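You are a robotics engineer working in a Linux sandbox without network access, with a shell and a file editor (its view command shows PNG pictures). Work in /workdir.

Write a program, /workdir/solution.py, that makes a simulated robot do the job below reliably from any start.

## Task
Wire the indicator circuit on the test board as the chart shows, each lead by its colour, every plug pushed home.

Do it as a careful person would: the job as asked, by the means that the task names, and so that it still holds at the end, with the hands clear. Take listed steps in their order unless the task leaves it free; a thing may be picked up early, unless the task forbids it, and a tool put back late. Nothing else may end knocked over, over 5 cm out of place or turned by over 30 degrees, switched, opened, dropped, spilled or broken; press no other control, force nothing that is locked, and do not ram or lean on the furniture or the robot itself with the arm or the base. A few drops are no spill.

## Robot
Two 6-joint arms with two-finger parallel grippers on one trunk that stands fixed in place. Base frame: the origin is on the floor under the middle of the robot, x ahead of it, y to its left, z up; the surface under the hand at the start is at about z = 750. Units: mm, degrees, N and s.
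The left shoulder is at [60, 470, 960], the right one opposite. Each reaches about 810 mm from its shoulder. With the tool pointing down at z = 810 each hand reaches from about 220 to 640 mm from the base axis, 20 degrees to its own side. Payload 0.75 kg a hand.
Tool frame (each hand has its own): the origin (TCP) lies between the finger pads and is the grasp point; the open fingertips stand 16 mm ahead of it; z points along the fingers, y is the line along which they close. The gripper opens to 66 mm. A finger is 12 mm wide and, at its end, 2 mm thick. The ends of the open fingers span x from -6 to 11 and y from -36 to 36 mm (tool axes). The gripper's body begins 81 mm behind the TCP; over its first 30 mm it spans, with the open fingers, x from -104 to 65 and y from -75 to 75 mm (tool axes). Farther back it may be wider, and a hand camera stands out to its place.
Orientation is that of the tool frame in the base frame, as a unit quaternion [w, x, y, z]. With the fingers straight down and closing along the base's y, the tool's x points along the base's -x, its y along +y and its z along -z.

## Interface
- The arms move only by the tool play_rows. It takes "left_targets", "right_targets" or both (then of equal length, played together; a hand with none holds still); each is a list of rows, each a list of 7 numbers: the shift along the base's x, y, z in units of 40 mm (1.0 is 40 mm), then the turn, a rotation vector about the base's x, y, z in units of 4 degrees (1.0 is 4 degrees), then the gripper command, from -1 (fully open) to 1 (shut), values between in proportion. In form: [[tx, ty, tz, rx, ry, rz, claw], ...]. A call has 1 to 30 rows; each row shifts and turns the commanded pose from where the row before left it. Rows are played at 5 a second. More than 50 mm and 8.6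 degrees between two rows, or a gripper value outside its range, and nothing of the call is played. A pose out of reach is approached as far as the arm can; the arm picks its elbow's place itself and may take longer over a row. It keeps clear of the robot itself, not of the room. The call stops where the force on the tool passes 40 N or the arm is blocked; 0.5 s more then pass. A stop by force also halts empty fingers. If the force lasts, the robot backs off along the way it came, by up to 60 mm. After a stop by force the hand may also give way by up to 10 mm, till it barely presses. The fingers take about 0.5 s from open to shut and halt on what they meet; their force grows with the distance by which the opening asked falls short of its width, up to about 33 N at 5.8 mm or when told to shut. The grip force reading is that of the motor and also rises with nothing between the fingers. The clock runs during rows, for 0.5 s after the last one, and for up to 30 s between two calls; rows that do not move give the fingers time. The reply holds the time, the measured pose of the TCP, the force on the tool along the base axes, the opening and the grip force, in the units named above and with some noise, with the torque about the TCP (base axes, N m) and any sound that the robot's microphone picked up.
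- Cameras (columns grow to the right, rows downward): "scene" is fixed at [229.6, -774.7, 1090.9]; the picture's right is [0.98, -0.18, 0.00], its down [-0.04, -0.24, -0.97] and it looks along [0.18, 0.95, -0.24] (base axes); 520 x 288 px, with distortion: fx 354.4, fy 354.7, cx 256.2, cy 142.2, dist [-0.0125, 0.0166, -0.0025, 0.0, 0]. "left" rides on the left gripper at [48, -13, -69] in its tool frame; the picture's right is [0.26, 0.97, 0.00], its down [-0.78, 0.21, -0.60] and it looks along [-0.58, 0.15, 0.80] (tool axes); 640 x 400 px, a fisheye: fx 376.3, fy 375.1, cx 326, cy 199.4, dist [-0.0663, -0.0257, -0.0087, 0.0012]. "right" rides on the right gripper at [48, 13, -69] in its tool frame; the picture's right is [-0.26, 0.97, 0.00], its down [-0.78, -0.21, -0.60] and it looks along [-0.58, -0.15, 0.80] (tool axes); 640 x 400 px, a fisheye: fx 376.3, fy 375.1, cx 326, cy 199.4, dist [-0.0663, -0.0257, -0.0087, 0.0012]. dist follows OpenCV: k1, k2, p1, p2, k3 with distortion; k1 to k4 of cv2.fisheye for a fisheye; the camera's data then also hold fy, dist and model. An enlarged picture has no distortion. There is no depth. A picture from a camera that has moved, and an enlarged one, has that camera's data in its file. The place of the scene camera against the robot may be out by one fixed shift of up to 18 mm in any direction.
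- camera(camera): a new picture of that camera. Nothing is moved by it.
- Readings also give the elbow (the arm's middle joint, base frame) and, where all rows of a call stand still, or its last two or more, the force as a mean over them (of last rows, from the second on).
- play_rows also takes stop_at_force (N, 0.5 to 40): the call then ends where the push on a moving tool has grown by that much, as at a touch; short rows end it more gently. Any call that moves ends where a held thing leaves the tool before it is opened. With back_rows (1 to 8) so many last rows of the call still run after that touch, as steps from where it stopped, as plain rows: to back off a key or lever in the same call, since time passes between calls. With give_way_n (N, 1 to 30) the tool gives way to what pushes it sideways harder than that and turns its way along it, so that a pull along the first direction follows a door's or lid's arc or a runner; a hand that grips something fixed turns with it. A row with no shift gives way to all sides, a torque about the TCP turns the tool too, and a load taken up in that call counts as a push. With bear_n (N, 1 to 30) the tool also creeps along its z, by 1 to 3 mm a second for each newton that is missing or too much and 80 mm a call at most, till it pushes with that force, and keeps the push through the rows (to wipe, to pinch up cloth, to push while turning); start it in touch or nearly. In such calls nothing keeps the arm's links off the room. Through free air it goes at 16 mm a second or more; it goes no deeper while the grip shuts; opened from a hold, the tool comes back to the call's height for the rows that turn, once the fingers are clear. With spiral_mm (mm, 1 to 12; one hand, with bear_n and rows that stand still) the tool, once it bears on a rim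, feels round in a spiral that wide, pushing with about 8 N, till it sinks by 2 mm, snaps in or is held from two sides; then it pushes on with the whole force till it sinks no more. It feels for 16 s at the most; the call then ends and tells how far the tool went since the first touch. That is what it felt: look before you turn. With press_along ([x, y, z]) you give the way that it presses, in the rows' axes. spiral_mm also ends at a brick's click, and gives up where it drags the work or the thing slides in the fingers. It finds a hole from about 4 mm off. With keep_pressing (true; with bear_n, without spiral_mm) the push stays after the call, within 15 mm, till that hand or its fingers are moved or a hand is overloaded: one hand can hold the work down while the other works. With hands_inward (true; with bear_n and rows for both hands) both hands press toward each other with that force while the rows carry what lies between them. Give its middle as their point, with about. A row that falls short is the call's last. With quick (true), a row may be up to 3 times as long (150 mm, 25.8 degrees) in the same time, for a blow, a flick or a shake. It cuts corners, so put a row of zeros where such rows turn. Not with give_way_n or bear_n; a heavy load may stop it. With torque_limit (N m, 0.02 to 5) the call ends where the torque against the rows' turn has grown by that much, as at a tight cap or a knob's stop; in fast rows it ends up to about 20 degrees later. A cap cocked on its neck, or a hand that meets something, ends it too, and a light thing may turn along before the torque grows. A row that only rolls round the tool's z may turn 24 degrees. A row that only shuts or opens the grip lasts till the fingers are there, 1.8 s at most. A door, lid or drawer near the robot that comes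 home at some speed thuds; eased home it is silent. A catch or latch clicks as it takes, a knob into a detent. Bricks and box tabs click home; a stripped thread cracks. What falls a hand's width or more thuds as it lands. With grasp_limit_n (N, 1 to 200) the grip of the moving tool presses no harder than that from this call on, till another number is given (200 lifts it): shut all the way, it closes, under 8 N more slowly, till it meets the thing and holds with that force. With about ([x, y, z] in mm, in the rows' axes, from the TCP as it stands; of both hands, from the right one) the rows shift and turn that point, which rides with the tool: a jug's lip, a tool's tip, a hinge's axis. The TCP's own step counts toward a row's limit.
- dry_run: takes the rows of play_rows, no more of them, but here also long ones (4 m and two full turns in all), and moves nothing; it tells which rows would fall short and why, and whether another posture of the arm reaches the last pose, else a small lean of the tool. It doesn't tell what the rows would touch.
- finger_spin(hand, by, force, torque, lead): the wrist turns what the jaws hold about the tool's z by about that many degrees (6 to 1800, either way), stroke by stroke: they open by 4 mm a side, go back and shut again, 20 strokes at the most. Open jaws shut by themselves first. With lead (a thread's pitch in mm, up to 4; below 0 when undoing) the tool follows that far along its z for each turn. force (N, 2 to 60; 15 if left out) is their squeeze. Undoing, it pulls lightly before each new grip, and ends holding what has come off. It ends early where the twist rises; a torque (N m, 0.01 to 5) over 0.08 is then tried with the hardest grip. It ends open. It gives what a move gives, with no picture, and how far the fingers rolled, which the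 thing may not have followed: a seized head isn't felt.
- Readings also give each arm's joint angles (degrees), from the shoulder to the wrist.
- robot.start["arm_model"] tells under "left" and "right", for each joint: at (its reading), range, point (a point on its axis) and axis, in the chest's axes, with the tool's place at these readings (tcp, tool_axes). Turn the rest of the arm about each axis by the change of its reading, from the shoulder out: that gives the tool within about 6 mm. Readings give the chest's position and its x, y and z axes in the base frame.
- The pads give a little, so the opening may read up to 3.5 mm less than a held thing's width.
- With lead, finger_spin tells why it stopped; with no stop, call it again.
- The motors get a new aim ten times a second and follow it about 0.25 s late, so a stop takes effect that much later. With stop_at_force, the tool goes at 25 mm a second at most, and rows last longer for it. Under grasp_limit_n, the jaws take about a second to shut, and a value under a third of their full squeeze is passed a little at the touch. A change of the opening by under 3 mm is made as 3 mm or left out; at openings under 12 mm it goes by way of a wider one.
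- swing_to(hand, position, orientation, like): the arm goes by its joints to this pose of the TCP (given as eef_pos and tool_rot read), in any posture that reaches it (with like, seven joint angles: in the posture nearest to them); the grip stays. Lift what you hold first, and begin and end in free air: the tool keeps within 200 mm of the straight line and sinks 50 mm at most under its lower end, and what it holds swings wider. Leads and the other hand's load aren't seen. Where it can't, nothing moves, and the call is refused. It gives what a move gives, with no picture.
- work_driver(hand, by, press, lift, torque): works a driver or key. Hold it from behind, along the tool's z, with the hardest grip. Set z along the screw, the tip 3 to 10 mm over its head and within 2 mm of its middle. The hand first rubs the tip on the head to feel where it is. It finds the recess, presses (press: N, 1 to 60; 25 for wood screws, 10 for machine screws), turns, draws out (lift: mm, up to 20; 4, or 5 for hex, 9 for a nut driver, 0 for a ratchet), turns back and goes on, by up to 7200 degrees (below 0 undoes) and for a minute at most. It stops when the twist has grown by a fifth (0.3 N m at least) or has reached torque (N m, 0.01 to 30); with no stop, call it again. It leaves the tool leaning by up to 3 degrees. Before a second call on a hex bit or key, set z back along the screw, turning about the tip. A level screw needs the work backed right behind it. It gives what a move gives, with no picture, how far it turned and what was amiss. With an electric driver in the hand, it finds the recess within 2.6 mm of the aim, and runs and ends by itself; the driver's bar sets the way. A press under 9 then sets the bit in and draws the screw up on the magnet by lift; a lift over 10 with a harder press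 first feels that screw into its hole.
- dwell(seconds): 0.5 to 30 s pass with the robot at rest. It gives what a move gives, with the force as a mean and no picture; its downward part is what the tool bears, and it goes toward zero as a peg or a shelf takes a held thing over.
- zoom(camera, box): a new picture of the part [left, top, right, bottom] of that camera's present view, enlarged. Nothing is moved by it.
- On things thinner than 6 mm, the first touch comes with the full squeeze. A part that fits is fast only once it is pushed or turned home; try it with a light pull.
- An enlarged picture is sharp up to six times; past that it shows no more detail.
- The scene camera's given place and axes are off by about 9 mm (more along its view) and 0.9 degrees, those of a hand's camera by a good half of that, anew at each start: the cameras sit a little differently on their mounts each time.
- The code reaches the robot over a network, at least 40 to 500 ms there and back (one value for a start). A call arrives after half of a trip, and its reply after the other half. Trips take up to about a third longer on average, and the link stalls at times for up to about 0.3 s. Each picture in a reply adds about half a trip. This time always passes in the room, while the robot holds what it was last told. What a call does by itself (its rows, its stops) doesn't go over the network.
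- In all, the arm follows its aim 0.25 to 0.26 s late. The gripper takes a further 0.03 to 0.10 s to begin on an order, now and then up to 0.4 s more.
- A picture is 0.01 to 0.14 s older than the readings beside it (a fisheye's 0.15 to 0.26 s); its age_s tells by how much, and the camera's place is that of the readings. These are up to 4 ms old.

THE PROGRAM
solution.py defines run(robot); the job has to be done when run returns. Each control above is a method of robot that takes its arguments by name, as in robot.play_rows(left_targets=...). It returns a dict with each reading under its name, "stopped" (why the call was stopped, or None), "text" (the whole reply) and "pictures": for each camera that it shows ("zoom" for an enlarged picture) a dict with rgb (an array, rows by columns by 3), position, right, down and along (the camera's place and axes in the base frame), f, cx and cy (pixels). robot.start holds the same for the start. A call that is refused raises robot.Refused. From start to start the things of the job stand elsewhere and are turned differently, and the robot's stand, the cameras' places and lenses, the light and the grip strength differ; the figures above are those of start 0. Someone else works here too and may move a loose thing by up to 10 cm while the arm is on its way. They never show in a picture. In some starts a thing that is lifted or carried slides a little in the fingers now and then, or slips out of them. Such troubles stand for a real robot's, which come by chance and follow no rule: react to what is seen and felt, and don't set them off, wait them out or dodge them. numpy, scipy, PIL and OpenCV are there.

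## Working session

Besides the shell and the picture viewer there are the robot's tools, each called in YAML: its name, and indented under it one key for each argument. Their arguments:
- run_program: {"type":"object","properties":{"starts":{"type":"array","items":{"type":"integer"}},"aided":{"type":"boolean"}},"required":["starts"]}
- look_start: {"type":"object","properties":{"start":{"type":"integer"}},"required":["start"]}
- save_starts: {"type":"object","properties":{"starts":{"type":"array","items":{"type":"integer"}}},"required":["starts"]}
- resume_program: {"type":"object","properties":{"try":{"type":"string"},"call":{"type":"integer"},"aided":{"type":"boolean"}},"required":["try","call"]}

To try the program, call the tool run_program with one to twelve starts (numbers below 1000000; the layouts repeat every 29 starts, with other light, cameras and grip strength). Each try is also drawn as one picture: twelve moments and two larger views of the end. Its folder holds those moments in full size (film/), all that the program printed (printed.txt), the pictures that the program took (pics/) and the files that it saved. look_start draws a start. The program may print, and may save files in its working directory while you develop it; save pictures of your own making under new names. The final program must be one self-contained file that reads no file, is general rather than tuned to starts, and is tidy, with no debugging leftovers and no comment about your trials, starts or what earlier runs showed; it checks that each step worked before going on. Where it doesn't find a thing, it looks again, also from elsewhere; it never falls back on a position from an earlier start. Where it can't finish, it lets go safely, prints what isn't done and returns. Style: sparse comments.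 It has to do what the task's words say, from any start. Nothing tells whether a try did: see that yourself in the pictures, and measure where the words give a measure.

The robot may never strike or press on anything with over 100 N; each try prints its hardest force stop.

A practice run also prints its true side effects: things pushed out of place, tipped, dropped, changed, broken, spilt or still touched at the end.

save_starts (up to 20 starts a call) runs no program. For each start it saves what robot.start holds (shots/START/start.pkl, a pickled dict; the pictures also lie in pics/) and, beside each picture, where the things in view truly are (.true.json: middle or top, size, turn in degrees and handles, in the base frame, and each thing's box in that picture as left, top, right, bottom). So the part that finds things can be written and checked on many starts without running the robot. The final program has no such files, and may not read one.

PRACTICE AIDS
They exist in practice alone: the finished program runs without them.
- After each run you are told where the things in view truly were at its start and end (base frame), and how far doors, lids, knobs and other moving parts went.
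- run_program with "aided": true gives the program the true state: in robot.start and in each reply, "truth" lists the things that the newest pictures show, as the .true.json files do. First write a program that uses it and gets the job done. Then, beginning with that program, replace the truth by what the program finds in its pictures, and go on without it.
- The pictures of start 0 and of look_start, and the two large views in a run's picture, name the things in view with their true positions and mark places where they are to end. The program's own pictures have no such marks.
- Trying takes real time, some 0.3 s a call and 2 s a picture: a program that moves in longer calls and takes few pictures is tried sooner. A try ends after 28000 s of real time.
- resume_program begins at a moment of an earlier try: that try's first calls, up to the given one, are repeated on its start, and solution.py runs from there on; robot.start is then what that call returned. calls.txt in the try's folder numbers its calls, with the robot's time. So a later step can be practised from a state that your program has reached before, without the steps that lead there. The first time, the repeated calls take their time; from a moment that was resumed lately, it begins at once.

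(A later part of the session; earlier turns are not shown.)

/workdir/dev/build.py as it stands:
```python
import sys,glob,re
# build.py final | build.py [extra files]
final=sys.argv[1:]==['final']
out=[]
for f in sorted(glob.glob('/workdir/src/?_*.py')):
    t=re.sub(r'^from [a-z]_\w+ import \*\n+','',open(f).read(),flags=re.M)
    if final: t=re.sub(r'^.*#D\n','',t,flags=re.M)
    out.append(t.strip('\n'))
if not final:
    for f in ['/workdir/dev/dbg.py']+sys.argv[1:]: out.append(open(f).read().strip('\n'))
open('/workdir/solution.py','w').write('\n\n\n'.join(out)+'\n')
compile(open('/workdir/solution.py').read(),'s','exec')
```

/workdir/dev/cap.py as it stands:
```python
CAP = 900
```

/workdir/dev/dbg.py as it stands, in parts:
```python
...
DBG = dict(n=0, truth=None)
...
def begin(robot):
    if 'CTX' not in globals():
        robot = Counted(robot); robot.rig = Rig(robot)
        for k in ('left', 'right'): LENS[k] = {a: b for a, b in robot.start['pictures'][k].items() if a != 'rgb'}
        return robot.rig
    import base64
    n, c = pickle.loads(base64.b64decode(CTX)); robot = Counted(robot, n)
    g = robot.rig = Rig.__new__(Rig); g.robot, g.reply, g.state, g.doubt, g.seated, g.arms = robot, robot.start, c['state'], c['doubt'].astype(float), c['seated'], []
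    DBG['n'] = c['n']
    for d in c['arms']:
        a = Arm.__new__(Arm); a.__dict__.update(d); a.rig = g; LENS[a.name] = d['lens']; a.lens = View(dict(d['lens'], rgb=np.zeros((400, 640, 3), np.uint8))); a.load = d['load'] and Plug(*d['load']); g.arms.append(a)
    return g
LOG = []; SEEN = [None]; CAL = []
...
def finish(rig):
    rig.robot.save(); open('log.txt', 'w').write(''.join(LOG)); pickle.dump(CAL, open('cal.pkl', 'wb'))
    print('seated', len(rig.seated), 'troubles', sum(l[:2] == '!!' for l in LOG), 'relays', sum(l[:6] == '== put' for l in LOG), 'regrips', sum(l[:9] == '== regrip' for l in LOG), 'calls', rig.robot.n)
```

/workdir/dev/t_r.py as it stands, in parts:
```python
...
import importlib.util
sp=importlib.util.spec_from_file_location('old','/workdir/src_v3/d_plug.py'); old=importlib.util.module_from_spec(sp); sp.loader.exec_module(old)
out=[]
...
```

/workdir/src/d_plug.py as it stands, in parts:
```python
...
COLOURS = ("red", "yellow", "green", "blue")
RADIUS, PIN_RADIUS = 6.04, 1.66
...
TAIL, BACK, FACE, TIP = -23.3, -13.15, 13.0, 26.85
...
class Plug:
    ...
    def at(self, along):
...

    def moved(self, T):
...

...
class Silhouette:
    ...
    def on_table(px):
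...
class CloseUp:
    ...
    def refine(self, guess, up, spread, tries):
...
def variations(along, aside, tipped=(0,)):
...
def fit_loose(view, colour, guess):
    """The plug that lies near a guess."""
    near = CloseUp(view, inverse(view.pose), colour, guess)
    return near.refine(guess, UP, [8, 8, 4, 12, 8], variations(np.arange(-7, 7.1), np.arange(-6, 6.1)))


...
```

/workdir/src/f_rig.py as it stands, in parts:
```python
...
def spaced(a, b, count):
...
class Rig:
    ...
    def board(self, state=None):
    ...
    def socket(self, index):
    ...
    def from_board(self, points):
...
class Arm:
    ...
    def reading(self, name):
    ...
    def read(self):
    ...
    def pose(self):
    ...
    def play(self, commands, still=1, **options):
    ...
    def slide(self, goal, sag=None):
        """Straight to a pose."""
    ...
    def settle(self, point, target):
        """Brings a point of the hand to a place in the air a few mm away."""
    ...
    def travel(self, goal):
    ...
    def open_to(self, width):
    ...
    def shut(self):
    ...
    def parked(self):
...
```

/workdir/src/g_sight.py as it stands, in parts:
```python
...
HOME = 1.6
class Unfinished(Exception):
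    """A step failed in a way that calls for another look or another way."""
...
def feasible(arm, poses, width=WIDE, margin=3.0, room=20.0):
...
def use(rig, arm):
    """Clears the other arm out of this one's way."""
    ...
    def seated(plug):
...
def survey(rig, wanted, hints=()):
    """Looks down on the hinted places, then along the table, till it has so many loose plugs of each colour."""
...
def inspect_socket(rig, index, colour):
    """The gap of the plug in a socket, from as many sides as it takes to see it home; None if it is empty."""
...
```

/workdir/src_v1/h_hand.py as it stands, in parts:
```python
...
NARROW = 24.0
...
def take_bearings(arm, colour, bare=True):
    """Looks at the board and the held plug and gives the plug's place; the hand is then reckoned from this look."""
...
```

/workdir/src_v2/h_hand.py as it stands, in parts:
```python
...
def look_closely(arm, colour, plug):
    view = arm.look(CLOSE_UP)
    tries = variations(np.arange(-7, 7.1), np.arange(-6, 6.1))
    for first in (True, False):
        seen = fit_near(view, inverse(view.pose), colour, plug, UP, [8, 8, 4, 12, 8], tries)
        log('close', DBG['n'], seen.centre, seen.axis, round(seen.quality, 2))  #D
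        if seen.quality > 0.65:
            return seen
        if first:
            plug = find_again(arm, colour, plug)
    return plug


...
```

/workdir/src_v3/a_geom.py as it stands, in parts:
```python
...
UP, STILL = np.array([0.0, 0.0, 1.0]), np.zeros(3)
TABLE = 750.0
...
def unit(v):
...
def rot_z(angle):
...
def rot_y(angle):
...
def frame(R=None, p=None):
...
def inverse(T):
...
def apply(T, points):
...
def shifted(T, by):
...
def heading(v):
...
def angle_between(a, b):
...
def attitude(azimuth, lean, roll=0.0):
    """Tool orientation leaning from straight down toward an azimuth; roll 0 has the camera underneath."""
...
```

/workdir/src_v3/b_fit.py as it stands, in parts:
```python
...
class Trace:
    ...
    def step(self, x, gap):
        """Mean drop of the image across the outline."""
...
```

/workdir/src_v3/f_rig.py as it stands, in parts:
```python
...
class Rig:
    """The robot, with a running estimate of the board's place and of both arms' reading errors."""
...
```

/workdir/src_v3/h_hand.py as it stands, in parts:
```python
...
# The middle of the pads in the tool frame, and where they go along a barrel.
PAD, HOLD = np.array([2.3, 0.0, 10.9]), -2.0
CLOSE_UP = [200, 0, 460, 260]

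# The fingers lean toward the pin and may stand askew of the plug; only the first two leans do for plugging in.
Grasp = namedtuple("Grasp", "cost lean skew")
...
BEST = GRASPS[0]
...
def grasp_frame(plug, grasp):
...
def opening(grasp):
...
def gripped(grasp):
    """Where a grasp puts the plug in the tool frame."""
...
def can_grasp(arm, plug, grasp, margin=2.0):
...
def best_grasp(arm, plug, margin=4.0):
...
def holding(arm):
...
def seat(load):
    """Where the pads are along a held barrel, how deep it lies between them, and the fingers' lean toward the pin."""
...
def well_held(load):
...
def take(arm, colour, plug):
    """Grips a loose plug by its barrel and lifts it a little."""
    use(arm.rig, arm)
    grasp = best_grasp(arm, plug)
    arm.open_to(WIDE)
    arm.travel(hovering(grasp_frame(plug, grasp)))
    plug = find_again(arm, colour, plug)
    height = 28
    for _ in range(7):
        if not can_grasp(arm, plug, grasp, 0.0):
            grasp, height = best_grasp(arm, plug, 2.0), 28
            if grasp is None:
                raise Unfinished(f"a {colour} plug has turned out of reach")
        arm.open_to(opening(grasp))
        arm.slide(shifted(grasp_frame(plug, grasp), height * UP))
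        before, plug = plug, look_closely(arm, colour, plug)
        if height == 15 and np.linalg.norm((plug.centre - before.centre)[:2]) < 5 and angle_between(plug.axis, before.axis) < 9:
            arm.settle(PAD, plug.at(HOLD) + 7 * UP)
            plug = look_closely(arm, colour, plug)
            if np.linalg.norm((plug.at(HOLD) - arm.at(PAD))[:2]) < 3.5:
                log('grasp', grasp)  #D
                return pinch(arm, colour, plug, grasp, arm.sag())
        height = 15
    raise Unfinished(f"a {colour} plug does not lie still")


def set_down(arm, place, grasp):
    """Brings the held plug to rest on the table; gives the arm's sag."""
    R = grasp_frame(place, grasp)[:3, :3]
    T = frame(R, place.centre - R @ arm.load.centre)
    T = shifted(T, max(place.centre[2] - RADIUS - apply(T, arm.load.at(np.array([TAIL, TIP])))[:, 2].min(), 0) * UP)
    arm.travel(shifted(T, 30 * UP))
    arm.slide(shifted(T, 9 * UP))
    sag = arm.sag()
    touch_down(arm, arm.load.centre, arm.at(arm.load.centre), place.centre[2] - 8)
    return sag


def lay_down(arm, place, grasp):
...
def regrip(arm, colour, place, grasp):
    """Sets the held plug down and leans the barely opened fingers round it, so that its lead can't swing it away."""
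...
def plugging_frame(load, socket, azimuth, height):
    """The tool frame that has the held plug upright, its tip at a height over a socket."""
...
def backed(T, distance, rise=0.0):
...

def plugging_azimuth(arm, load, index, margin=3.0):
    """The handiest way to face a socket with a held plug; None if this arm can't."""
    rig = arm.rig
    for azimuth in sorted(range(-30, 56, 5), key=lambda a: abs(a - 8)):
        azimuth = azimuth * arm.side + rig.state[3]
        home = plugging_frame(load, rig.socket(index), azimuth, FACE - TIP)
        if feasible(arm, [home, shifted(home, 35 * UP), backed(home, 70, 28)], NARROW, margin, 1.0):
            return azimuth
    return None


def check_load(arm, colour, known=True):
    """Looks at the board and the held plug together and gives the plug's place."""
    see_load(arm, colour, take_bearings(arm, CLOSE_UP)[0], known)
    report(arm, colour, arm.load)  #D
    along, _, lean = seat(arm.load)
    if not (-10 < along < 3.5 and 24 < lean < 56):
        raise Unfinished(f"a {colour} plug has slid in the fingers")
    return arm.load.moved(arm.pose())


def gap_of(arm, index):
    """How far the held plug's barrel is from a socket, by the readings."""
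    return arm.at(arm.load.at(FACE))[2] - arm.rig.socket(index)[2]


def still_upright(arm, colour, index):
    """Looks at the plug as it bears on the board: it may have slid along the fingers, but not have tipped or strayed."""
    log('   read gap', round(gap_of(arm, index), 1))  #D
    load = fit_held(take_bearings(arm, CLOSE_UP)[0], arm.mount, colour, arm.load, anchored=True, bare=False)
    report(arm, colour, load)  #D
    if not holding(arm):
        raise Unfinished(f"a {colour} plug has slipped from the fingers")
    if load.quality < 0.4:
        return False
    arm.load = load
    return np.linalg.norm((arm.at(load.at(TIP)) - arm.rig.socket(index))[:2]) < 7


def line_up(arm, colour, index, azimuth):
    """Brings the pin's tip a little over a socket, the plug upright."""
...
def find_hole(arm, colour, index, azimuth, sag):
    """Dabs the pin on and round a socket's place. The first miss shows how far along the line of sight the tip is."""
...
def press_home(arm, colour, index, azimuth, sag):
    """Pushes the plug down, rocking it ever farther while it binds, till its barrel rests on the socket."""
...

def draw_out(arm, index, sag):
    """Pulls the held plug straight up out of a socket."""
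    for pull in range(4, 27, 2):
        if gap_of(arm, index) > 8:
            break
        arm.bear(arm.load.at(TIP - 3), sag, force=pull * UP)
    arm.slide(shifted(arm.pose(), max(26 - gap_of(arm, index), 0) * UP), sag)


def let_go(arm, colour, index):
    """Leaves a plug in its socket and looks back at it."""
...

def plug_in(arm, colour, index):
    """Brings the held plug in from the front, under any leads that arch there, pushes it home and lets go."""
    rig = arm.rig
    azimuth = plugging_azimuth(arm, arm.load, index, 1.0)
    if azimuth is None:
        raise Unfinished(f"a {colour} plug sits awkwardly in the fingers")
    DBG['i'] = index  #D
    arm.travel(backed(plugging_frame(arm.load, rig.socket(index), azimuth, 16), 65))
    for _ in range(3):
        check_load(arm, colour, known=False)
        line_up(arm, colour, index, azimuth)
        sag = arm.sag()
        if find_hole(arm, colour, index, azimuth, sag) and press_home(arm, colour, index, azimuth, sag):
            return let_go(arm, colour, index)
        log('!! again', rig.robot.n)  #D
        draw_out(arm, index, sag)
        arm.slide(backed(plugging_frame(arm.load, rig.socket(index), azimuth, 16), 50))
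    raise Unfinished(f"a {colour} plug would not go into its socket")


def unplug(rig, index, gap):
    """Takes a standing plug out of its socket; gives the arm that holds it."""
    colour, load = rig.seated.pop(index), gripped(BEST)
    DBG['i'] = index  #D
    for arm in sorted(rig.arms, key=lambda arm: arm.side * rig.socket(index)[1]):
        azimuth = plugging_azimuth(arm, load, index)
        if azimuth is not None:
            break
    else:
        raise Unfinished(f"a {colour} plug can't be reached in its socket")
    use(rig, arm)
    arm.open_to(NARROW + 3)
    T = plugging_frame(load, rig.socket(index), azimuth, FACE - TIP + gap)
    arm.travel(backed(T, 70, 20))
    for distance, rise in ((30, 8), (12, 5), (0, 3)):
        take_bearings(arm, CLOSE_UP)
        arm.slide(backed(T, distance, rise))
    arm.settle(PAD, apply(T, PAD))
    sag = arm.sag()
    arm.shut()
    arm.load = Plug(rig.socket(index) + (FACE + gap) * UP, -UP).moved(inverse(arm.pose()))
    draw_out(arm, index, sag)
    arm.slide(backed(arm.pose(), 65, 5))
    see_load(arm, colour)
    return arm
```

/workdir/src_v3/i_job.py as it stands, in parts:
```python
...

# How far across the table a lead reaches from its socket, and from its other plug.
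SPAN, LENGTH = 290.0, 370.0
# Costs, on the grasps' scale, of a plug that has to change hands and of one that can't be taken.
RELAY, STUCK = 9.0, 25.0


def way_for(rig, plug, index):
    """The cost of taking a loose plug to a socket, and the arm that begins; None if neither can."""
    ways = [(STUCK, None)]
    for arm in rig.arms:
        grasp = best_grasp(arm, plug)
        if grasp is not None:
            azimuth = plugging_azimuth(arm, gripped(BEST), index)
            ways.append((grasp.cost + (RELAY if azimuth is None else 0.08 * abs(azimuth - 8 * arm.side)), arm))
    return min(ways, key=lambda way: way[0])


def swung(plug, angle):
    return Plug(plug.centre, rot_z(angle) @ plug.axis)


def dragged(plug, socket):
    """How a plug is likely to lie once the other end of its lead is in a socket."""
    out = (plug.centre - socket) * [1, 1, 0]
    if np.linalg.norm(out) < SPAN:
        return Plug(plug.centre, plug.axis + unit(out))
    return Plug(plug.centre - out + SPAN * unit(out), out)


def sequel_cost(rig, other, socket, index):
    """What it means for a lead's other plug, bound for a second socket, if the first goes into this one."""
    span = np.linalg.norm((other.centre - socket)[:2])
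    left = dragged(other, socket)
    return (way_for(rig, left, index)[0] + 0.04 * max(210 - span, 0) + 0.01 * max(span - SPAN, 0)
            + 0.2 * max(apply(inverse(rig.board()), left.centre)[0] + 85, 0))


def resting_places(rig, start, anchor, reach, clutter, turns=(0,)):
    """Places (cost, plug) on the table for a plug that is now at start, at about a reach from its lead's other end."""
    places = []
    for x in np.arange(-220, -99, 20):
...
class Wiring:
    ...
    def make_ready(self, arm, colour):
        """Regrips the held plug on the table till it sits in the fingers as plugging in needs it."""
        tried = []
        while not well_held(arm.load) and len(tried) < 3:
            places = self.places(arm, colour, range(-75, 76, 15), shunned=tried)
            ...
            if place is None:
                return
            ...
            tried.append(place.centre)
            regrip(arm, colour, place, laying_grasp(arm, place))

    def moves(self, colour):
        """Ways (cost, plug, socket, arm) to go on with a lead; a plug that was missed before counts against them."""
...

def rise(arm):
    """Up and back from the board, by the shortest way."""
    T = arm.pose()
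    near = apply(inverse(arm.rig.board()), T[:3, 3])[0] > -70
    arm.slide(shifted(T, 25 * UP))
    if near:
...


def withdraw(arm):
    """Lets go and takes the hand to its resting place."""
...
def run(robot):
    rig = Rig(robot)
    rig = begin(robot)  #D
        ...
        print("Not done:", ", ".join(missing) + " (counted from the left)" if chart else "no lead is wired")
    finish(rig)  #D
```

View /workdir/view/a.png

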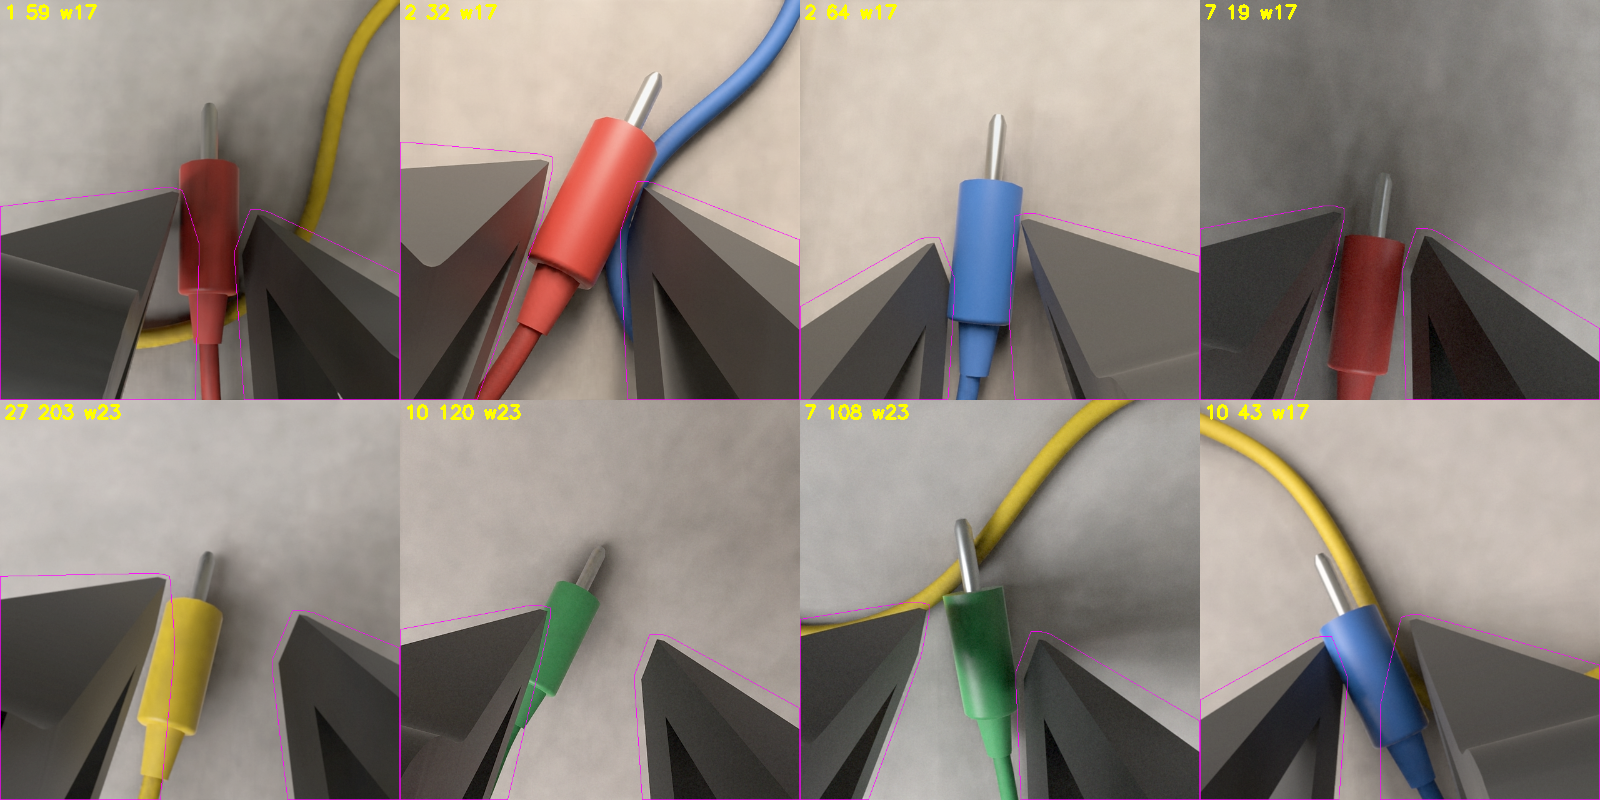

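```bash
cd /workdir && cp src_v3/d_plug.py src/d_plug.py && cat > dev/sub.py <<'E'
def sub(f,a,b):
    t=open('/workdir/src/'+f).read(); assert t.count(a)==1,(f,a,t.count(a)); open('/workdir/src/'+f,'w').write(t.replace(a,b))
def between(f,a,b,new):
    t=open('/workdir/src/'+f).read(); assert t.count(a)==1,(f,a,t.count(a)); i=t.index(a); j=t.index(b,i+1) if b else len(t); open('/workdir/src/'+f,'w').write(t[:i]+new+t[j:])
E
cd dev && python3 - <<'E'
from sub import *
sub('d_plug.py','''    return near.refine(guess, UP, [8, 8, 4, 12, 8], variations(np.arange(-7, 7.1), np.arange(-6, 6.1)))
''','''    tries = variations(np.arange(-7, 7.1), np.arange(-6, 6.1))
    for along, angle in ((0, 0), (0, 18), (0, -18), (-12, 0), (12, 0), (-12, 18), (-12, -18)):
        plug = near.refine(Plug(guess.at(along), rot_z(angle) @ guess.axis), UP, [8, 8, 4, 12, 8], tries)
        if plug.quality > 0.65:
            break
    return plug
''')
sub('h_hand.py','''        arm.open_to(opening(grasp))
        arm.slide(shifted(grasp_frame(plug, grasp), height * UP))''','''        arm.open_to(opening(grasp) + height - 15)
        arm.slide(shifted(grasp_frame(plug, grasp), height * UP))''')
sub('h_hand.py','''def set_down(arm, place, grasp):''','''def by_the_plate(rig, plug):
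    x, y, _ = rig.from_board(plug.centre)
    return -70 < x < -39 and abs(y) < 250 and plug.centre[2] < TABLE + 22


def rake(rig, plug):
    """Sweeps a plug away from the base plate: the shut fingers slide off the plate's edge and down behind it."""
    y = rig.from_board(plug.centre)[1]
    stroke = [rig.on_table(x, y, height) for x, height in ((-52, 55), (-38, 23), (-41, 10), (-46, -1), (-76, -2), (-76, 55))]
    ways = []
    for arm in rig.arms:
        for azimuth, lean in ((90, 0), (-90, 0), (90, 20), (-90, 20), (90, -20), (-90, -20)):
            R = rig.board()[:3, :3] @ rot_y(-20) @ attitude(azimuth, lean, 180)
            poses = [frame(R, point - R @ FINGERTIPS) for point in stroke]
            if feasible(arm, poses[:2] + poses[4:], 0.0, 3.0, 1.0):
                ways.append((min(30, *map(arm.margin, poses)) - abs(lean), arm, poses))
    if not ways:
        raise Unfinished("a plug by the base plate can't be reached")
    _, arm, poses = max(ways, key=lambda way: way[0])
    log('== rake', plug.centre.round(), arm.name, rig.robot.n)  #D
    use(rig, arm)
    arm.shut()
    arm.travel(poses[0])
    take_bearings(arm, CLOSE_UP)
    arm.slide(poses[1])
    arm.settle(FINGERTIPS, stroke[1])
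    sag = arm.sag()
    for T in poses[2:]:
        arm.slide(T, sag)
        log('   raking', (rig.from_board(arm.at(FINGERTIPS)) + [0, -y, 43]).round(1), arm.reading('ft_force'))  #D


def set_down(arm, place, grasp):''')
sub('h_hand.py','''PAD, HOLD = np.array([2.3, 0.0, 10.9]), -2.0
''','''PAD, HOLD = np.array([2.3, 0.0, 10.9]), -2.0
FINGERTIPS = np.array([3.6, 0.0, 16.0])
''')
between('h_hand.py','def plugging_azimuth','def check_load','''def plugging_azimuth(arm, load, index, margin=3.0, liked=8):
    """The handiest way to face a socket with a held plug; None if this arm can't."""
    rig = arm.rig
    for azimuth in sorted(range(-30, 56, 5), key=lambda a: abs(a - liked)):
        azimuth = azimuth * arm.side + rig.state[3]
        home = plugging_frame(load, rig.socket(index), azimuth, FACE - TIP)
        if feasible(arm, [home, shifted(home, 35 * UP), backed(home, 70, 28)], NARROW, margin, 1.0):
            return azimuth
    return None


''')
between('h_hand.py','def gap_of','def still_upright','''def gap_of(arm):
    """How high the held plug's barrel is over the sockets, by the readings."""
    return arm.rig.from_board(arm.at(arm.load.at(FACE)))[2]


''')
t=open('../src/h_hand.py').read().replace('gap_of(arm, index)','gap_of(arm)').replace('draw_out(arm, index, sag)','draw_out(arm, sag)'); open('../src/h_hand.py','w').write(t)
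between('h_hand.py','def plug_in','def unplug','''def plug_in(arm, colour, index):
    """Brings the held plug in from the front, under any leads that arch there, pushes it home and lets go."""
    def facing():
        found = plugging_azimuth(arm, arm.load, index, 1.0, liked)
        if found is None:
            raise Unfinished(f"a {colour} plug sits awkwardly in the fingers")
        return found

    DBG['i'] = index  #D
    for liked in (8, 8, 24):
        arm.travel(backed(plugging_frame(arm.load, arm.rig.socket(index), facing(), 16), 65))
        check_load(arm, colour, known=False)
        azimuth = facing()
        line_up(arm, colour, index, azimuth)
        sag = arm.sag()
        if find_hole(arm, colour, index, azimuth, sag) and press_home(arm, colour, index, azimuth, sag):
            return let_go(arm, colour, index)
        log('!! again', arm.rig.robot.n)  #D
        draw_out(arm, sag)
        arm.slide(backed(arm.pose(), 50, 4))
    raise Unfinished(f"a {colour} plug would not go into its socket")


''')
between('i_job.py','# How far across the table','def rise(arm)','''# How far across the table a lead reaches from its socket, and from its other plug.
SPAN, LENGTH = 290.0, 350.0
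# Costs, on the grasps' scale, of a plug that has to change hands, of one on the board and of one that can't be taken.
RELAY, ALOFT, STUCK = 9.0, 12.0, 25.0


def way_for(rig, plug, index):
    """The cost of taking a loose plug to a socket, and the arm that begins; None if neither can."""
    x, y, _ = rig.from_board(plug.centre)
    ways = [(STUCK, None)]
    for arm in rig.arms:
        grasp = best_grasp(arm, plug)
        if grasp is not None:
            azimuth = plugging_azimuth(arm, gripped(BEST), index)
            cost = RELAY if azimuth is None else 0.08 * abs(azimuth - 8 * arm.side)
            ways.append((grasp.cost + cost + ALOFT * (x > -42 and abs(y) < 227), arm))
    return min(ways, key=lambda way: way[0])


def swung(plug, angle):
    return Plug(plug.centre, rot_z(angle) @ plug.axis)


def dragged(plug, socket):
    """How a plug is likely to lie once the other end of its lead is in a socket."""
    out = (plug.centre - socket) * [1, 1, 0]
    if np.linalg.norm(out) < SPAN:
        return Plug(plug.centre, plug.axis + unit(out))
    return Plug(plug.centre - out + SPAN * unit(out), out)


def sequel_cost(rig, other, socket, index):
    """What it means for a lead's other plug, bound for a second socket, if the first goes into this one."""
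    span = np.linalg.norm((other.centre - socket)[:2])
    left = dragged(other, socket)
    return (way_for(rig, left, index)[0] + 0.04 * max(210 - span, 0) + 0.01 * max(span - SPAN, 0)
            + 0.2 * max(rig.from_board(left.centre)[0] + 85, 0))


def free_spots(rig):
    """Where a plug may be laid: well away from the table's edges and from the board."""
    return [rig.on_table(x, y, RADIUS) for x in range(-220, -99, 20) for y in range(-240, 341, 20)]


def laying_grasp(arm, place):
    """The grasp in which an arm can lay its plug at a place, as nearly flat as may be; None if it can't."""
    grasps = [Grasp(abs(extra) / 12, seat(arm.load)[2] + extra, 0) for extra in (0, -12, 12, -24)]
    return next((grasp for grasp in grasps if can_grasp(arm, place, grasp)), None)


class Wiring:
    """Works through the chart lead by lead, looking again after whatever goes amiss."""

    def __init__(self, rig, chart):
        self.rig, self.chart = rig, chart
        self.loose = survey(rig, {colour: 2 for colour in chart})
        self.stale = {colour for colour, plugs in self.loose.items() if len(plugs) < 2}
        self.setbacks = dict.fromkeys(chart, 0)
        self.lifts = dict.fromkeys(chart, 0)
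        self.doubtful = set()
        self.missed, self.raked, self.shunned = [], [], []

    def free(self, colour):
        return [index for index in self.chart[colour] if index not in self.rig.seated]

    def buried(self, colour):
        """Whether a loose lead lies across this one, and would be carried along with it."""
        return self.lifts[colour] < 2 and any(lower == colour and self.free(upper) for lower, upper in self.rig.crossings)

    def next_colour(self):
        """A begun lead first, then one on top, the nearest to the board; a lead that gives trouble waits."""
        def rank(colour):
            depth = np.mean([plug.centre[0] for plug in self.loose[colour]] or [0.0])
            return self.setbacks[colour] // 4, len(self.free(colour)), self.buried(colour), -depth

        return min((c for c in self.chart if self.free(c) and self.setbacks[c] < 12), key=rank, default=None)

    # ---- laying plugs down

    def crowding(self, colour, spot):
        """The cost of laying a plug near other leads, or where that has failed before."""
        def nearness(points, room):
            return sum(max(room - np.linalg.norm((spot - point)[:2]), 0) for point in points)

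        cost = 0.15 * nearness(self.shunned, 45)
        for other, plugs in self.loose.items():
            if other != colour and self.free(other):
                ends = [plug.centre for plug in plugs]
                cost += 0.2 * nearness(ends, 60) + 0.03 * nearness(spaced(*ends, 11)[1:-1] if len(ends) == 2 else (), 40)
        return cost

    def anchor(self, colour):
        """Where the other end of a held plug's lead is, and how far from there the plug may lie."""
        ends = [(self.rig.socket(index), SPAN - 30) for index in self.chart[colour] if index in self.rig.seated]
        ends += [(plug.centre, LENGTH) for plug in self.loose[colour]]
        return ends[0] if ends else (self.rig.on_table(0, 0), SPAN - 30)

    def put_down(self, arm, colour):
        """Lays the plug that an arm holds where it can best be taken to a socket, however it swings."""
        anchor, reach = self.anchor(colour)
        places = []
        for spot in free_spots(self.rig):
            out = (spot - anchor) * [1, 1, 0]
            stretch = np.linalg.norm(out) - reach
            cost = 0.01 * np.linalg.norm(spot - arm.at(PAD)) + 0.02 * abs(stretch) + 0.2 * max(stretch - 25, -stretch - 90, 0)
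            places.append((cost + self.crowding(colour, spot), Plug(spot, out)))
        best = None
        for cost, place in sorted(places, key=lambda place: place[0]):
            if best is not None and cost > best[0] - 1:
                break
            grasp = laying_grasp(arm, place)
            if grasp is not None:
                cost += grasp.cost + min(np.mean([way_for(self.rig, swung(place, angle), index)[0] for angle in (-30, 30)])
                                         for index in self.free(colour))
                if best is None or cost < best[0]:
                    best = cost, place, grasp
        if best is None:
            raise Unfinished(f"there is no place to lay a {colour} plug")
        _, place, grasp = best
        log('== put down', colour, arm.name, place.centre.round(), round(heading(place.axis)), round(best[0], 1), self.rig.robot.n)  #D
        lay_down(arm, place, grasp)
        self.loose[colour].append(place)
        self.shunned.append(place.centre)

    def lift_out(self, arm, colour):
        """Hangs the held lead clear of everything, then lays it out straight, on top of the others."""
        rig, ways = self.rig, []
        for spot in free_spots(rig):
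            for way in (1, -1):
                axis = way * rig.board()[:3, 1]
                place = Plug(spot + LENGTH * axis, axis)
                x, y, _ = rig.from_board(spot + 0.5 * LENGTH * axis)
                if x > -190 and -55 < y < 110:
                    cost = 0.03 * abs(x + 140) + 0.02 * abs(y - 20) + self.crowding(colour, spot) + self.crowding(colour, place.centre)
                    ways.append((cost, Plug(spot, -axis), place))
        for _, far, place in sorted(ways, key=lambda way: way[0]):
            top = frame(attitude(25 * arm.side, 70, 180), far.at(35) + [42, 0, 414])
            grasp = laying_grasp(arm, place) if feasible(arm, [top], NARROW, 5.0) else None
            if grasp is not None:
                break
        else:
            return self.put_down(arm, colour)
        log('== lift out', colour, arm.name, far.centre.round(), place.centre.round(), round(_, 1), rig.robot.n)  #D
        self.lifts[colour] += 1
        self.stale.update(self.chart)
        rig.crossings = {(lower, upper) for lower, upper in rig.crossings if lower != colour}
        arm.slide(shifted(arm.pose(), 60 * UP))
        arm.travel(top)
        arm.play([], 6)
        self.loose[colour] = [far]
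        lay_down(arm, place, grasp)
        self.loose[colour].append(place)

    def make_ready(self, arm, colour, lain):
        """Regrips the held plug, near where it has lain at ease, till it sits in the fingers as plugging in needs it."""
        anchor, reach = self.anchor(colour)
        reach = min(reach + 30, np.linalg.norm((lain.centre - anchor)[:2]))
        for _ in range(3):
            if well_held(arm.load):
                return
            places = []
            for spot in free_spots(self.rig):
                cost = (0.02 * np.linalg.norm(spot - lain.centre) + 0.1 * max(np.linalg.norm((spot - anchor)[:2]) - reach, 0)
                        + self.crowding(colour, spot))
                places += [(cost + (angle / 40) ** 2, Plug(spot, rot_z(heading(lain.axis) + angle)[:, 0])) for angle in range(-90, 91, 15)]
            places = [place for _, place in sorted(places, key=lambda place: place[0])[:900]]
            place = next((place for place in places if can_grasp(arm, place, BEST, 5.0) and laying_grasp(arm, place)), None)
            if place is None:
                return
            log('== regrip', colour, place.centre.round(), round(heading(place.axis)), self.rig.robot.n)  #D
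            self.shunned.append(place.centre)
            regrip(arm, colour, place, laying_grasp(arm, place))
        
    # ---- the leads

    def refresh(self, colour):
        """Looks where a lead's plugs are now, if they may have moved."""
        rig = self.rig
        for index in self.doubtful.intersection(self.free(colour)):
            self.doubtful.remove(index)
            if inspect_socket(rig, index, colour) is not None:
                log('!! found standing', index)  #D
                rig.seated[index] = colour
        if colour in self.stale and self.free(colour):
            hints = [plug.centre for plug in self.loose[colour]]
            self.loose[colour] = survey(rig, {colour: len(self.free(colour))}, hints)[colour]
            self.stale.remove(colour)
        log('plugs', colour, [(p.centre.round().tolist(), round(heading(p.axis)), round(float(p.quality), 2)) for p in self.loose[colour]], sorted(a[0] + '<' + b[0] for a, b in rig.crossings))  #D

    def moves(self, colour, lifting):
        """Ways (cost, plug, socket, arm) to go on with a lead; a plug that was missed before counts against them."""
        rig, free, plugs = self.rig, self.free(colour), self.loose[colour]
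        for plug in plugs:
            misses = times_near(plug, self.missed)
            others = [] if lifting else [other for other in plugs if other is not plug]
            for index in free:
                cost, arm = way_for(rig, plug, index)
                cost += sum(sequel_cost(rig, other, rig.socket(index), sum(free) - index) for other in others)
                if arm is not None and misses < 3:
                    yield cost + 5 * misses, plug, index, arm

    def best_move(self, colour, lifting):
        return min(self.moves(colour, lifting), key=lambda move: move[0], default=(np.inf, None, None, None))

    def advance(self, colour):
        """One move with a lead: an end into its socket, or the lead to a handier place."""
        rig, free, plugs = self.rig, self.free(colour), self.loose[colour]
        self.stale.add(colour)
        awkward = [plug for plug in plugs if way_for(rig, plug, free[0])[1] is None or times_near(plug, self.missed) > 1]
        for plug in awkward:
            if by_the_plate(rig, plug) and times_near(plug, self.raked) < 2:
                self.raked.append(plug.centre)
                return rake(rig, plug)
        lifting = len(free) == 2 and bool(awkward or len(plugs) < 2 or self.buried(colour)
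                                          or self.best_move(colour, False)[0] > STUCK and not self.lifts[colour])
        cost, plug, index, arm = self.best_move(colour, lifting)
        if plug is None:
            if len(free) == 2:
                raise Unfinished(f"no {colour} plug can be reached")
            log('== unplug', colour, rig.robot.n)  #D
            self.setbacks[colour] += 1
            index = sum(self.chart[colour]) - free[0]
            self.doubtful.add(index)
            arm = unplug(rig, index, 0.0)
            self.doubtful.remove(index)
            return self.lift_out(arm, colour)
        log('==', colour, plug.centre.round(), round(heading(plug.axis)), index, arm.name, round(cost, 1), rig.robot.n)  #D
        self.missed.append(plug.centre)
        plugs.remove(plug)
        try:
            take(arm, colour, plug)
        except (Unfinished, Stopped):
            plugs += [] if holding(arm) else [plug]
            raise
        self.missed.pop()
        if lifting or plugging_azimuth(arm, gripped(BEST), index) is None:
            self.setbacks[colour] += 0.5
            return self.lift_out(arm, colour) if lifting else self.put_down(arm, colour)
        self.make_ready(arm, colour, plug)
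        self.loose[colour] = [dragged(other, rig.socket(index)) for other in plugs]
        self.doubtful.add(index)
        plug_in(arm, colour, index)

    def inspect(self):
        """Checks every plugged socket; plugs that stand proud are put in anew. Tells whether all was well."""
        sound = True
        for index, colour in sorted(self.rig.seated.items()):
            gap = inspect_socket(self.rig, index, colour)
            if gap is not None and gap < HOME:
                continue
            log('!! inspect', index, colour, gap)  #D
            sound = False
            self.stale.add(colour)
            if gap is None:
                del self.rig.seated[index]
            else:
                self.doubtful.add(index)
                self.attempt(colour, lambda: plug_in(unplug(self.rig, index, gap), colour, index))
        return sound

    def attempt(self, colour, step):
        try:
            step()
        except (Unfinished, Stopped) as trouble:
            log('!!', colour, trouble, self.rig.robot.n)  #D
            self.setbacks[colour] += 1
            for arm in self.rig.arms:
                self.recover(arm, colour)

    def recover(self, arm, colour):
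        """Gets a hand empty and clear of the work."""
        if arm.parked():
            return
        try:
            if holding(arm) and arm.load is not None:
                rise(arm)
                self.put_down(arm, colour)
        except (Unfinished, Stopped) as trouble:
            log('!! in recovery', trouble)  #D
            pass
        withdraw(arm)

    def work(self):
        for _ in range(4):
            while (colour := self.next_colour()) is not None:
                if colour in self.stale:
                    self.attempt(colour, lambda: self.refresh(colour))
                else:
                    self.attempt(colour, lambda: self.advance(colour))
            if self.inspect():
                return


''')
sub('i_job.py','''def free_spots(rig):''','''def times_near(plug, spots):
    return sum(np.linalg.norm(plug.centre - spot) < 25 for spot in spots)


def free_spots(rig):''')
sub('i_job.py','''    T = arm.pose()
    near = apply(inverse(arm.rig.board()), T[:3, 3])[0] > -70
''','''    near = arm.rig.from_board(arm.at(PAD))[0] > -70
    if near and arm.load is not None and angle_between(arm.load.moved(arm.pose()).axis, -UP) < 25:
        draw_out(arm, arm.sag())
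    T = arm.pose()
''')
sub('i_job.py','''laying_grasp(arm, place))
        
''','''laying_grasp(arm, place))

''')
sub('i_job.py','''        if colour in self.stale and self.free(colour):
            hints = [plug.centre for plug in self.loose[colour]]
            self.loose[colour] = survey(rig, {colour: len(self.free(colour))}, hints)[colour]
            self.stale.remove(colour)
''','''        if self.free(colour):
            hints = [plug.centre for plug in self.loose[colour]]
            self.loose[colour] = survey(rig, {colour: len(self.free(colour))}, hints)[colour]
        self.stale.remove(colour)
''')
sub('i_job.py','"""Looks where a lead\'s plugs are now, if they may have moved."""','"""Looks where a lead\'s plugs are now, also in sockets where an attempt broke off."""')
sub('dbg.py' if 0 else 'i_job.py',"    finish(rig)  #D","    finish(rig)  #D")
t=open('dbg.py').read()
t=t.replace("'relays', sum(l[:6] == '== put' for l in LOG),","'relays', sum(l[:6] == '== put' for l in LOG), 'lifts', sum(l[:7] == '== lift' for l in LOG), 'rakes', sum(l[:7] == '== rake' for l in LOG),")
t=t.replace("g.reply, g.state, g.doubt, g.seated, g.arms = robot, robot.start,","g.reply, g.crossings, g.state, g.doubt, g.seated, g.arms = robot, robot.start, set(),")
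open('dbg.py','w').write(t)
E
cat > plan.py <<'E'
from util import *; import i_job; from i_job import *; import time, pickle
L=pickle.load(open('/workdir/dev/L.pkl','rb'))
class R: start=pickle.load(open('/workdir/shots/0/start.pkl','rb')); n=0
chart=dict(red=[0,4],green=[1,3],blue=[2,7],yellow=[5,6])
class Done(Exception): pass
def log(*a):
    global last; last=' '.join(map(str,a[:-1]))
    if a[0] in('== rake','== lift out'): raise Done
import h_hand; i_job.log=h_hand.log=log
for s in map(int,sys.argv[1:]) if sys.argv[1:] else L:
    rig=Rig(R); by=min((-30,20,68,-80,-125),key=lambda y:abs(y-L[s]['board'][1])); rig.state[:2]=523,by
    loose={c:[Plug([p[0],p[1],756],[a[0],a[1],0]) for p,a in P] for c,P in L[s]['plugs'].items()}
    i_job.survey=lambda *a:loose; W=Wiring(rig,chart); out=[]; t=time.time()
    for c in COLOURS:
        for p in loose[c]:
            if way_for(rig,p,0)[1] is None:
                try: rake(rig,p) if by_the_plate(rig,p) else print('stuck',p.centre)
                except Done: out.append(last)
                except Unfinished as e: out.append(str(e))
    for arm in rig.arms:
        arm.load=gripped(BEST); W.put_down=lambda *a:out.append('NO LIFT')
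        try: W.lift_out(arm,'red')
        except Done: out.append(last[16:])
    print(s,by,' | '.join(out),round(time.time()-t,1))
E
python3 plan.py
```

```text
0 -30 right [ 383. -210.  756.] [383. 140. 756.] 1.5 | left [383. 210. 756.] [ 383. -140.  756.] 6.3 0.2
1 20 right [ 363. -200.  756.] [363. 150. 756.] 3.6 | left [383. 220. 756.] [ 383. -130.  756.] 0.2 0.2
2 68 NO LIFT | left [423. -32. 756.] [423. 318. 756.] 2.3 0.3
3 20 right [ 343. -180.  756.] [343. 170. 756.] 12.0 | left [383. 300. 756.] [383. -50. 756.] 2.8 0.2
4 -30 right [ 383. -210.  756.] [383. 140. 756.] 1.1 | left [383. 210. 756.] [ 383. -140.  756.] 1.2 0.2
5 -30 == rake [469.  95. 756.] left | right [ 343. -250.  756.] [343. 100. 756.] 4.8 | left [383. 230. 756.] [ 383. -120.  756.] 1.4 0.2
6 -30 right [ 363. -190.  756.] [363. 160. 756.] 5.9 | left [363. 190. 756.] [ 363. -160.  756.] 1.8 0.2
7 -30 right [ 363. -190.  756.] [363. 160. 756.] 3.3 | left [383. 250. 756.] [ 383. -100.  756.] 3.7 0.2
8 -30 == rake [472. 199. 756.] left | == rake [ 473. -159.  756.] right | right [ 383. -250.  756.] [383. 100. 756.] 3.2 | left [383. 230. 756.] [ 383. -120.  756.] 2.0 0.3
9 -30 right [ 363. -190.  756.] [363. 160. 756.] 6.7 | left [363. 190. 756.] [ 363. -160.  756.] 2.2 0.2
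10 -30 right [ 383. -230.  756.] [383. 120. 756.] 1.2 | left [423. 230. 756.] [ 423. -120.  756.] 3.7 0.2
11 20 right [ 383. -200.  756.] [383. 150. 756.] 1.5 | left [363. 220. 756.] [ 363. -130.  756.] 0.7 0.2
12 -30 right [ 363. -190.  756.] [363. 160. 756.] 0.7 | left [383. 210. 756.] [ 383. -140.  756.] 0.9 0.2
13 -30 right [ 383. -210.  756.] [383. 140. 756.] 0.5 | left [363. 190. 756.] [ 363. -160.  756.] 1.1 0.2
14 68 NO LIFT | left [383. 288. 756.] [383. -62. 756.] 0.5 0.2
15 -30 == rake [474. 124. 756.] left | == rake [ 466. -174.  756.] right | right [ 383. -250.  756.] [383. 100. 756.] 2.2 | left [383. 230. 756.] [ 383. -120.  756.] 1.6 0.2
16 -30 right [ 363. -210.  756.] [363. 140. 756.] 1.1 | left [383. 250. 756.] [ 383. -100.  756.] 1.7 0.2
17 -80 == rake [ 470. -220.  756.] right | right [343.  60. 756.] [ 343. -290.  756.] 2.3 | left [343. 180. 756.] [ 343. -170.  756.] 2.5 0.2
18 -80 right [ 403. -240.  756.] [403. 110. 756.] 0.9 | left [383. 200. 756.] [ 383. -150.  756.] 8.7 0.2
19 -30 == rake [466.  90. 756.] left | right [ 343. -190.  756.] [343. 160. 756.] 1.3 | left [343. 190. 756.] [ 343. -160.  756.] 1.7 0.2
20 -30 right [ 423. -230.  756.] [423. 120. 756.] 2.1 | left [383. 250. 756.] [ 383. -100.  756.] 1.7 0.2
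21 -30 right [ 423. -230.  756.] [423. 120. 756.] 6.3 | left [383. 230. 756.] [ 383. -120.  756.] 2.0 0.2
stuck [512. 137. 756.]
22 -125 == rake [ 467. -221.  756.] right | right [ 423. -285.  756.] [423.  65. 756.] 1.5 | NO LIFT 0.3
23 -30 == rake [472. 117. 756.] left | right [ 383. -250.  756.] [383. 100. 756.] 3.6 | left [383. 210. 756.] [ 383. -140.  756.] 0.9 0.4
24 -125 == rake [ 475. -295.  756.] right | right [ 383. -325.  756.] [383.  25. 756.] 1.4 | NO LIFT 0.4
25 -30 right [ 423. -230.  756.] [423. 120. 756.] 2.4 | left [403. 230. 756.] [ 403. -120.  756.] 5.9 0.2
26 -80 == rake [ 466. -271.  756.] right | right [ 403. -220.  756.] [403. 130. 756.] 1.3 | left [343. 180. 756.] [ 343. -170.  756.] 2.5 0.2
27 68 == rake [476. 251. 756.] left | NO LIFT | left [423. 228. 756.] [ 423. -122.  756.] 2.0 0.3
28 -80 right [ 383. -200.  756.] [383. 150. 756.] 2.0 | left [363. 200. 756.] [ 363. -150.  756.] 2.6 0.3
```

```bash
cd /workdir/dev && python3 - <<'E'
from sub import *
sub('i_job.py','''            for way in (1, -1):
                axis = way * rig.board()[:3, 1]
                place = Plug(spot + LENGTH * axis, axis)
                x, y, _ = rig.from_board(spot + 0.5 * LENGTH * axis)
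                if x > -190 and -55 < y < 110:
                    cost = 0.03 * abs(x + 140) + 0.02 * abs(y - 20) + self.crowding(colour, spot) + self.crowding(colour, place.centre)
                    ways.append((cost, Plug(spot, -axis), place))
''','''            for length in (LENGTH, -LENGTH, LENGTH - 50, 50 - LENGTH):
                out = length * rig.board()[:3, 1]
                (x, first, _), (_, last, _) = rig.from_board([spot, spot + out])
                if x > -190 and first > -225 and -245 < last < 360:
                    cost = 0.03 * abs(x + 140) + 0.01 * abs(first + last - 40) + 0.06 * (LENGTH - abs(length))
                    cost += self.crowding(colour, spot) + self.crowding(colour, spot + out)
                    ways.append((cost, Plug(spot, -out), Plug(spot + out, out)))
''')
E
python3 plan.py 2 14 22 24 27 17 18
```

```text
2 68 right [ 383. -152.  756.] [383. 148. 756.] 6.1 | left [423. -32. 756.] [423. 318. 756.] 2.3 0.5
14 68 right [ 383. -152.  756.] [383. 148. 756.] 5.8 | left [383. 288. 756.] [383. -62. 756.] 0.5 0.5
stuck [512. 137. 756.]
22 -125 == rake [ 467. -221.  756.] right | right [ 423. -285.  756.] [423.  65. 756.] 1.5 | left [383. 215. 756.] [ 383. -135.  756.] 3.3 0.4
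24 -125 == rake [ 475. -295.  756.] right | right [ 383. -325.  756.] [383.  25. 756.] 1.4 | left [383. 215. 756.] [ 383. -135.  756.] 2.9 0.4
27 68 == rake [476. 251. 756.] left | right [ 383. -152.  756.] [383. 148. 756.] 9.6 | left [423. 228. 756.] [ 423. -122.  756.] 2.0 0.5
17 -80 == rake [ 470. -220.  756.] right | right [343.  60. 756.] [ 343. -290.  756.] 2.3 | left [343. 180. 756.] [ 343. -170.  756.] 2.5 0.4
18 -80 right [ 403. -240.  756.] [403. 110. 756.] 0.9 | left [383. 240. 756.] [ 383. -110.  756.] 2.7 0.3
```

```bash
cd /workdir && echo "CAP = 1100" > dev/cap.py && python3 dev/build.py dev/cap.py && python3 -m pyflakes solution.py 2>&1 | head
```

```text
python3.13: No module named pyflakes
```

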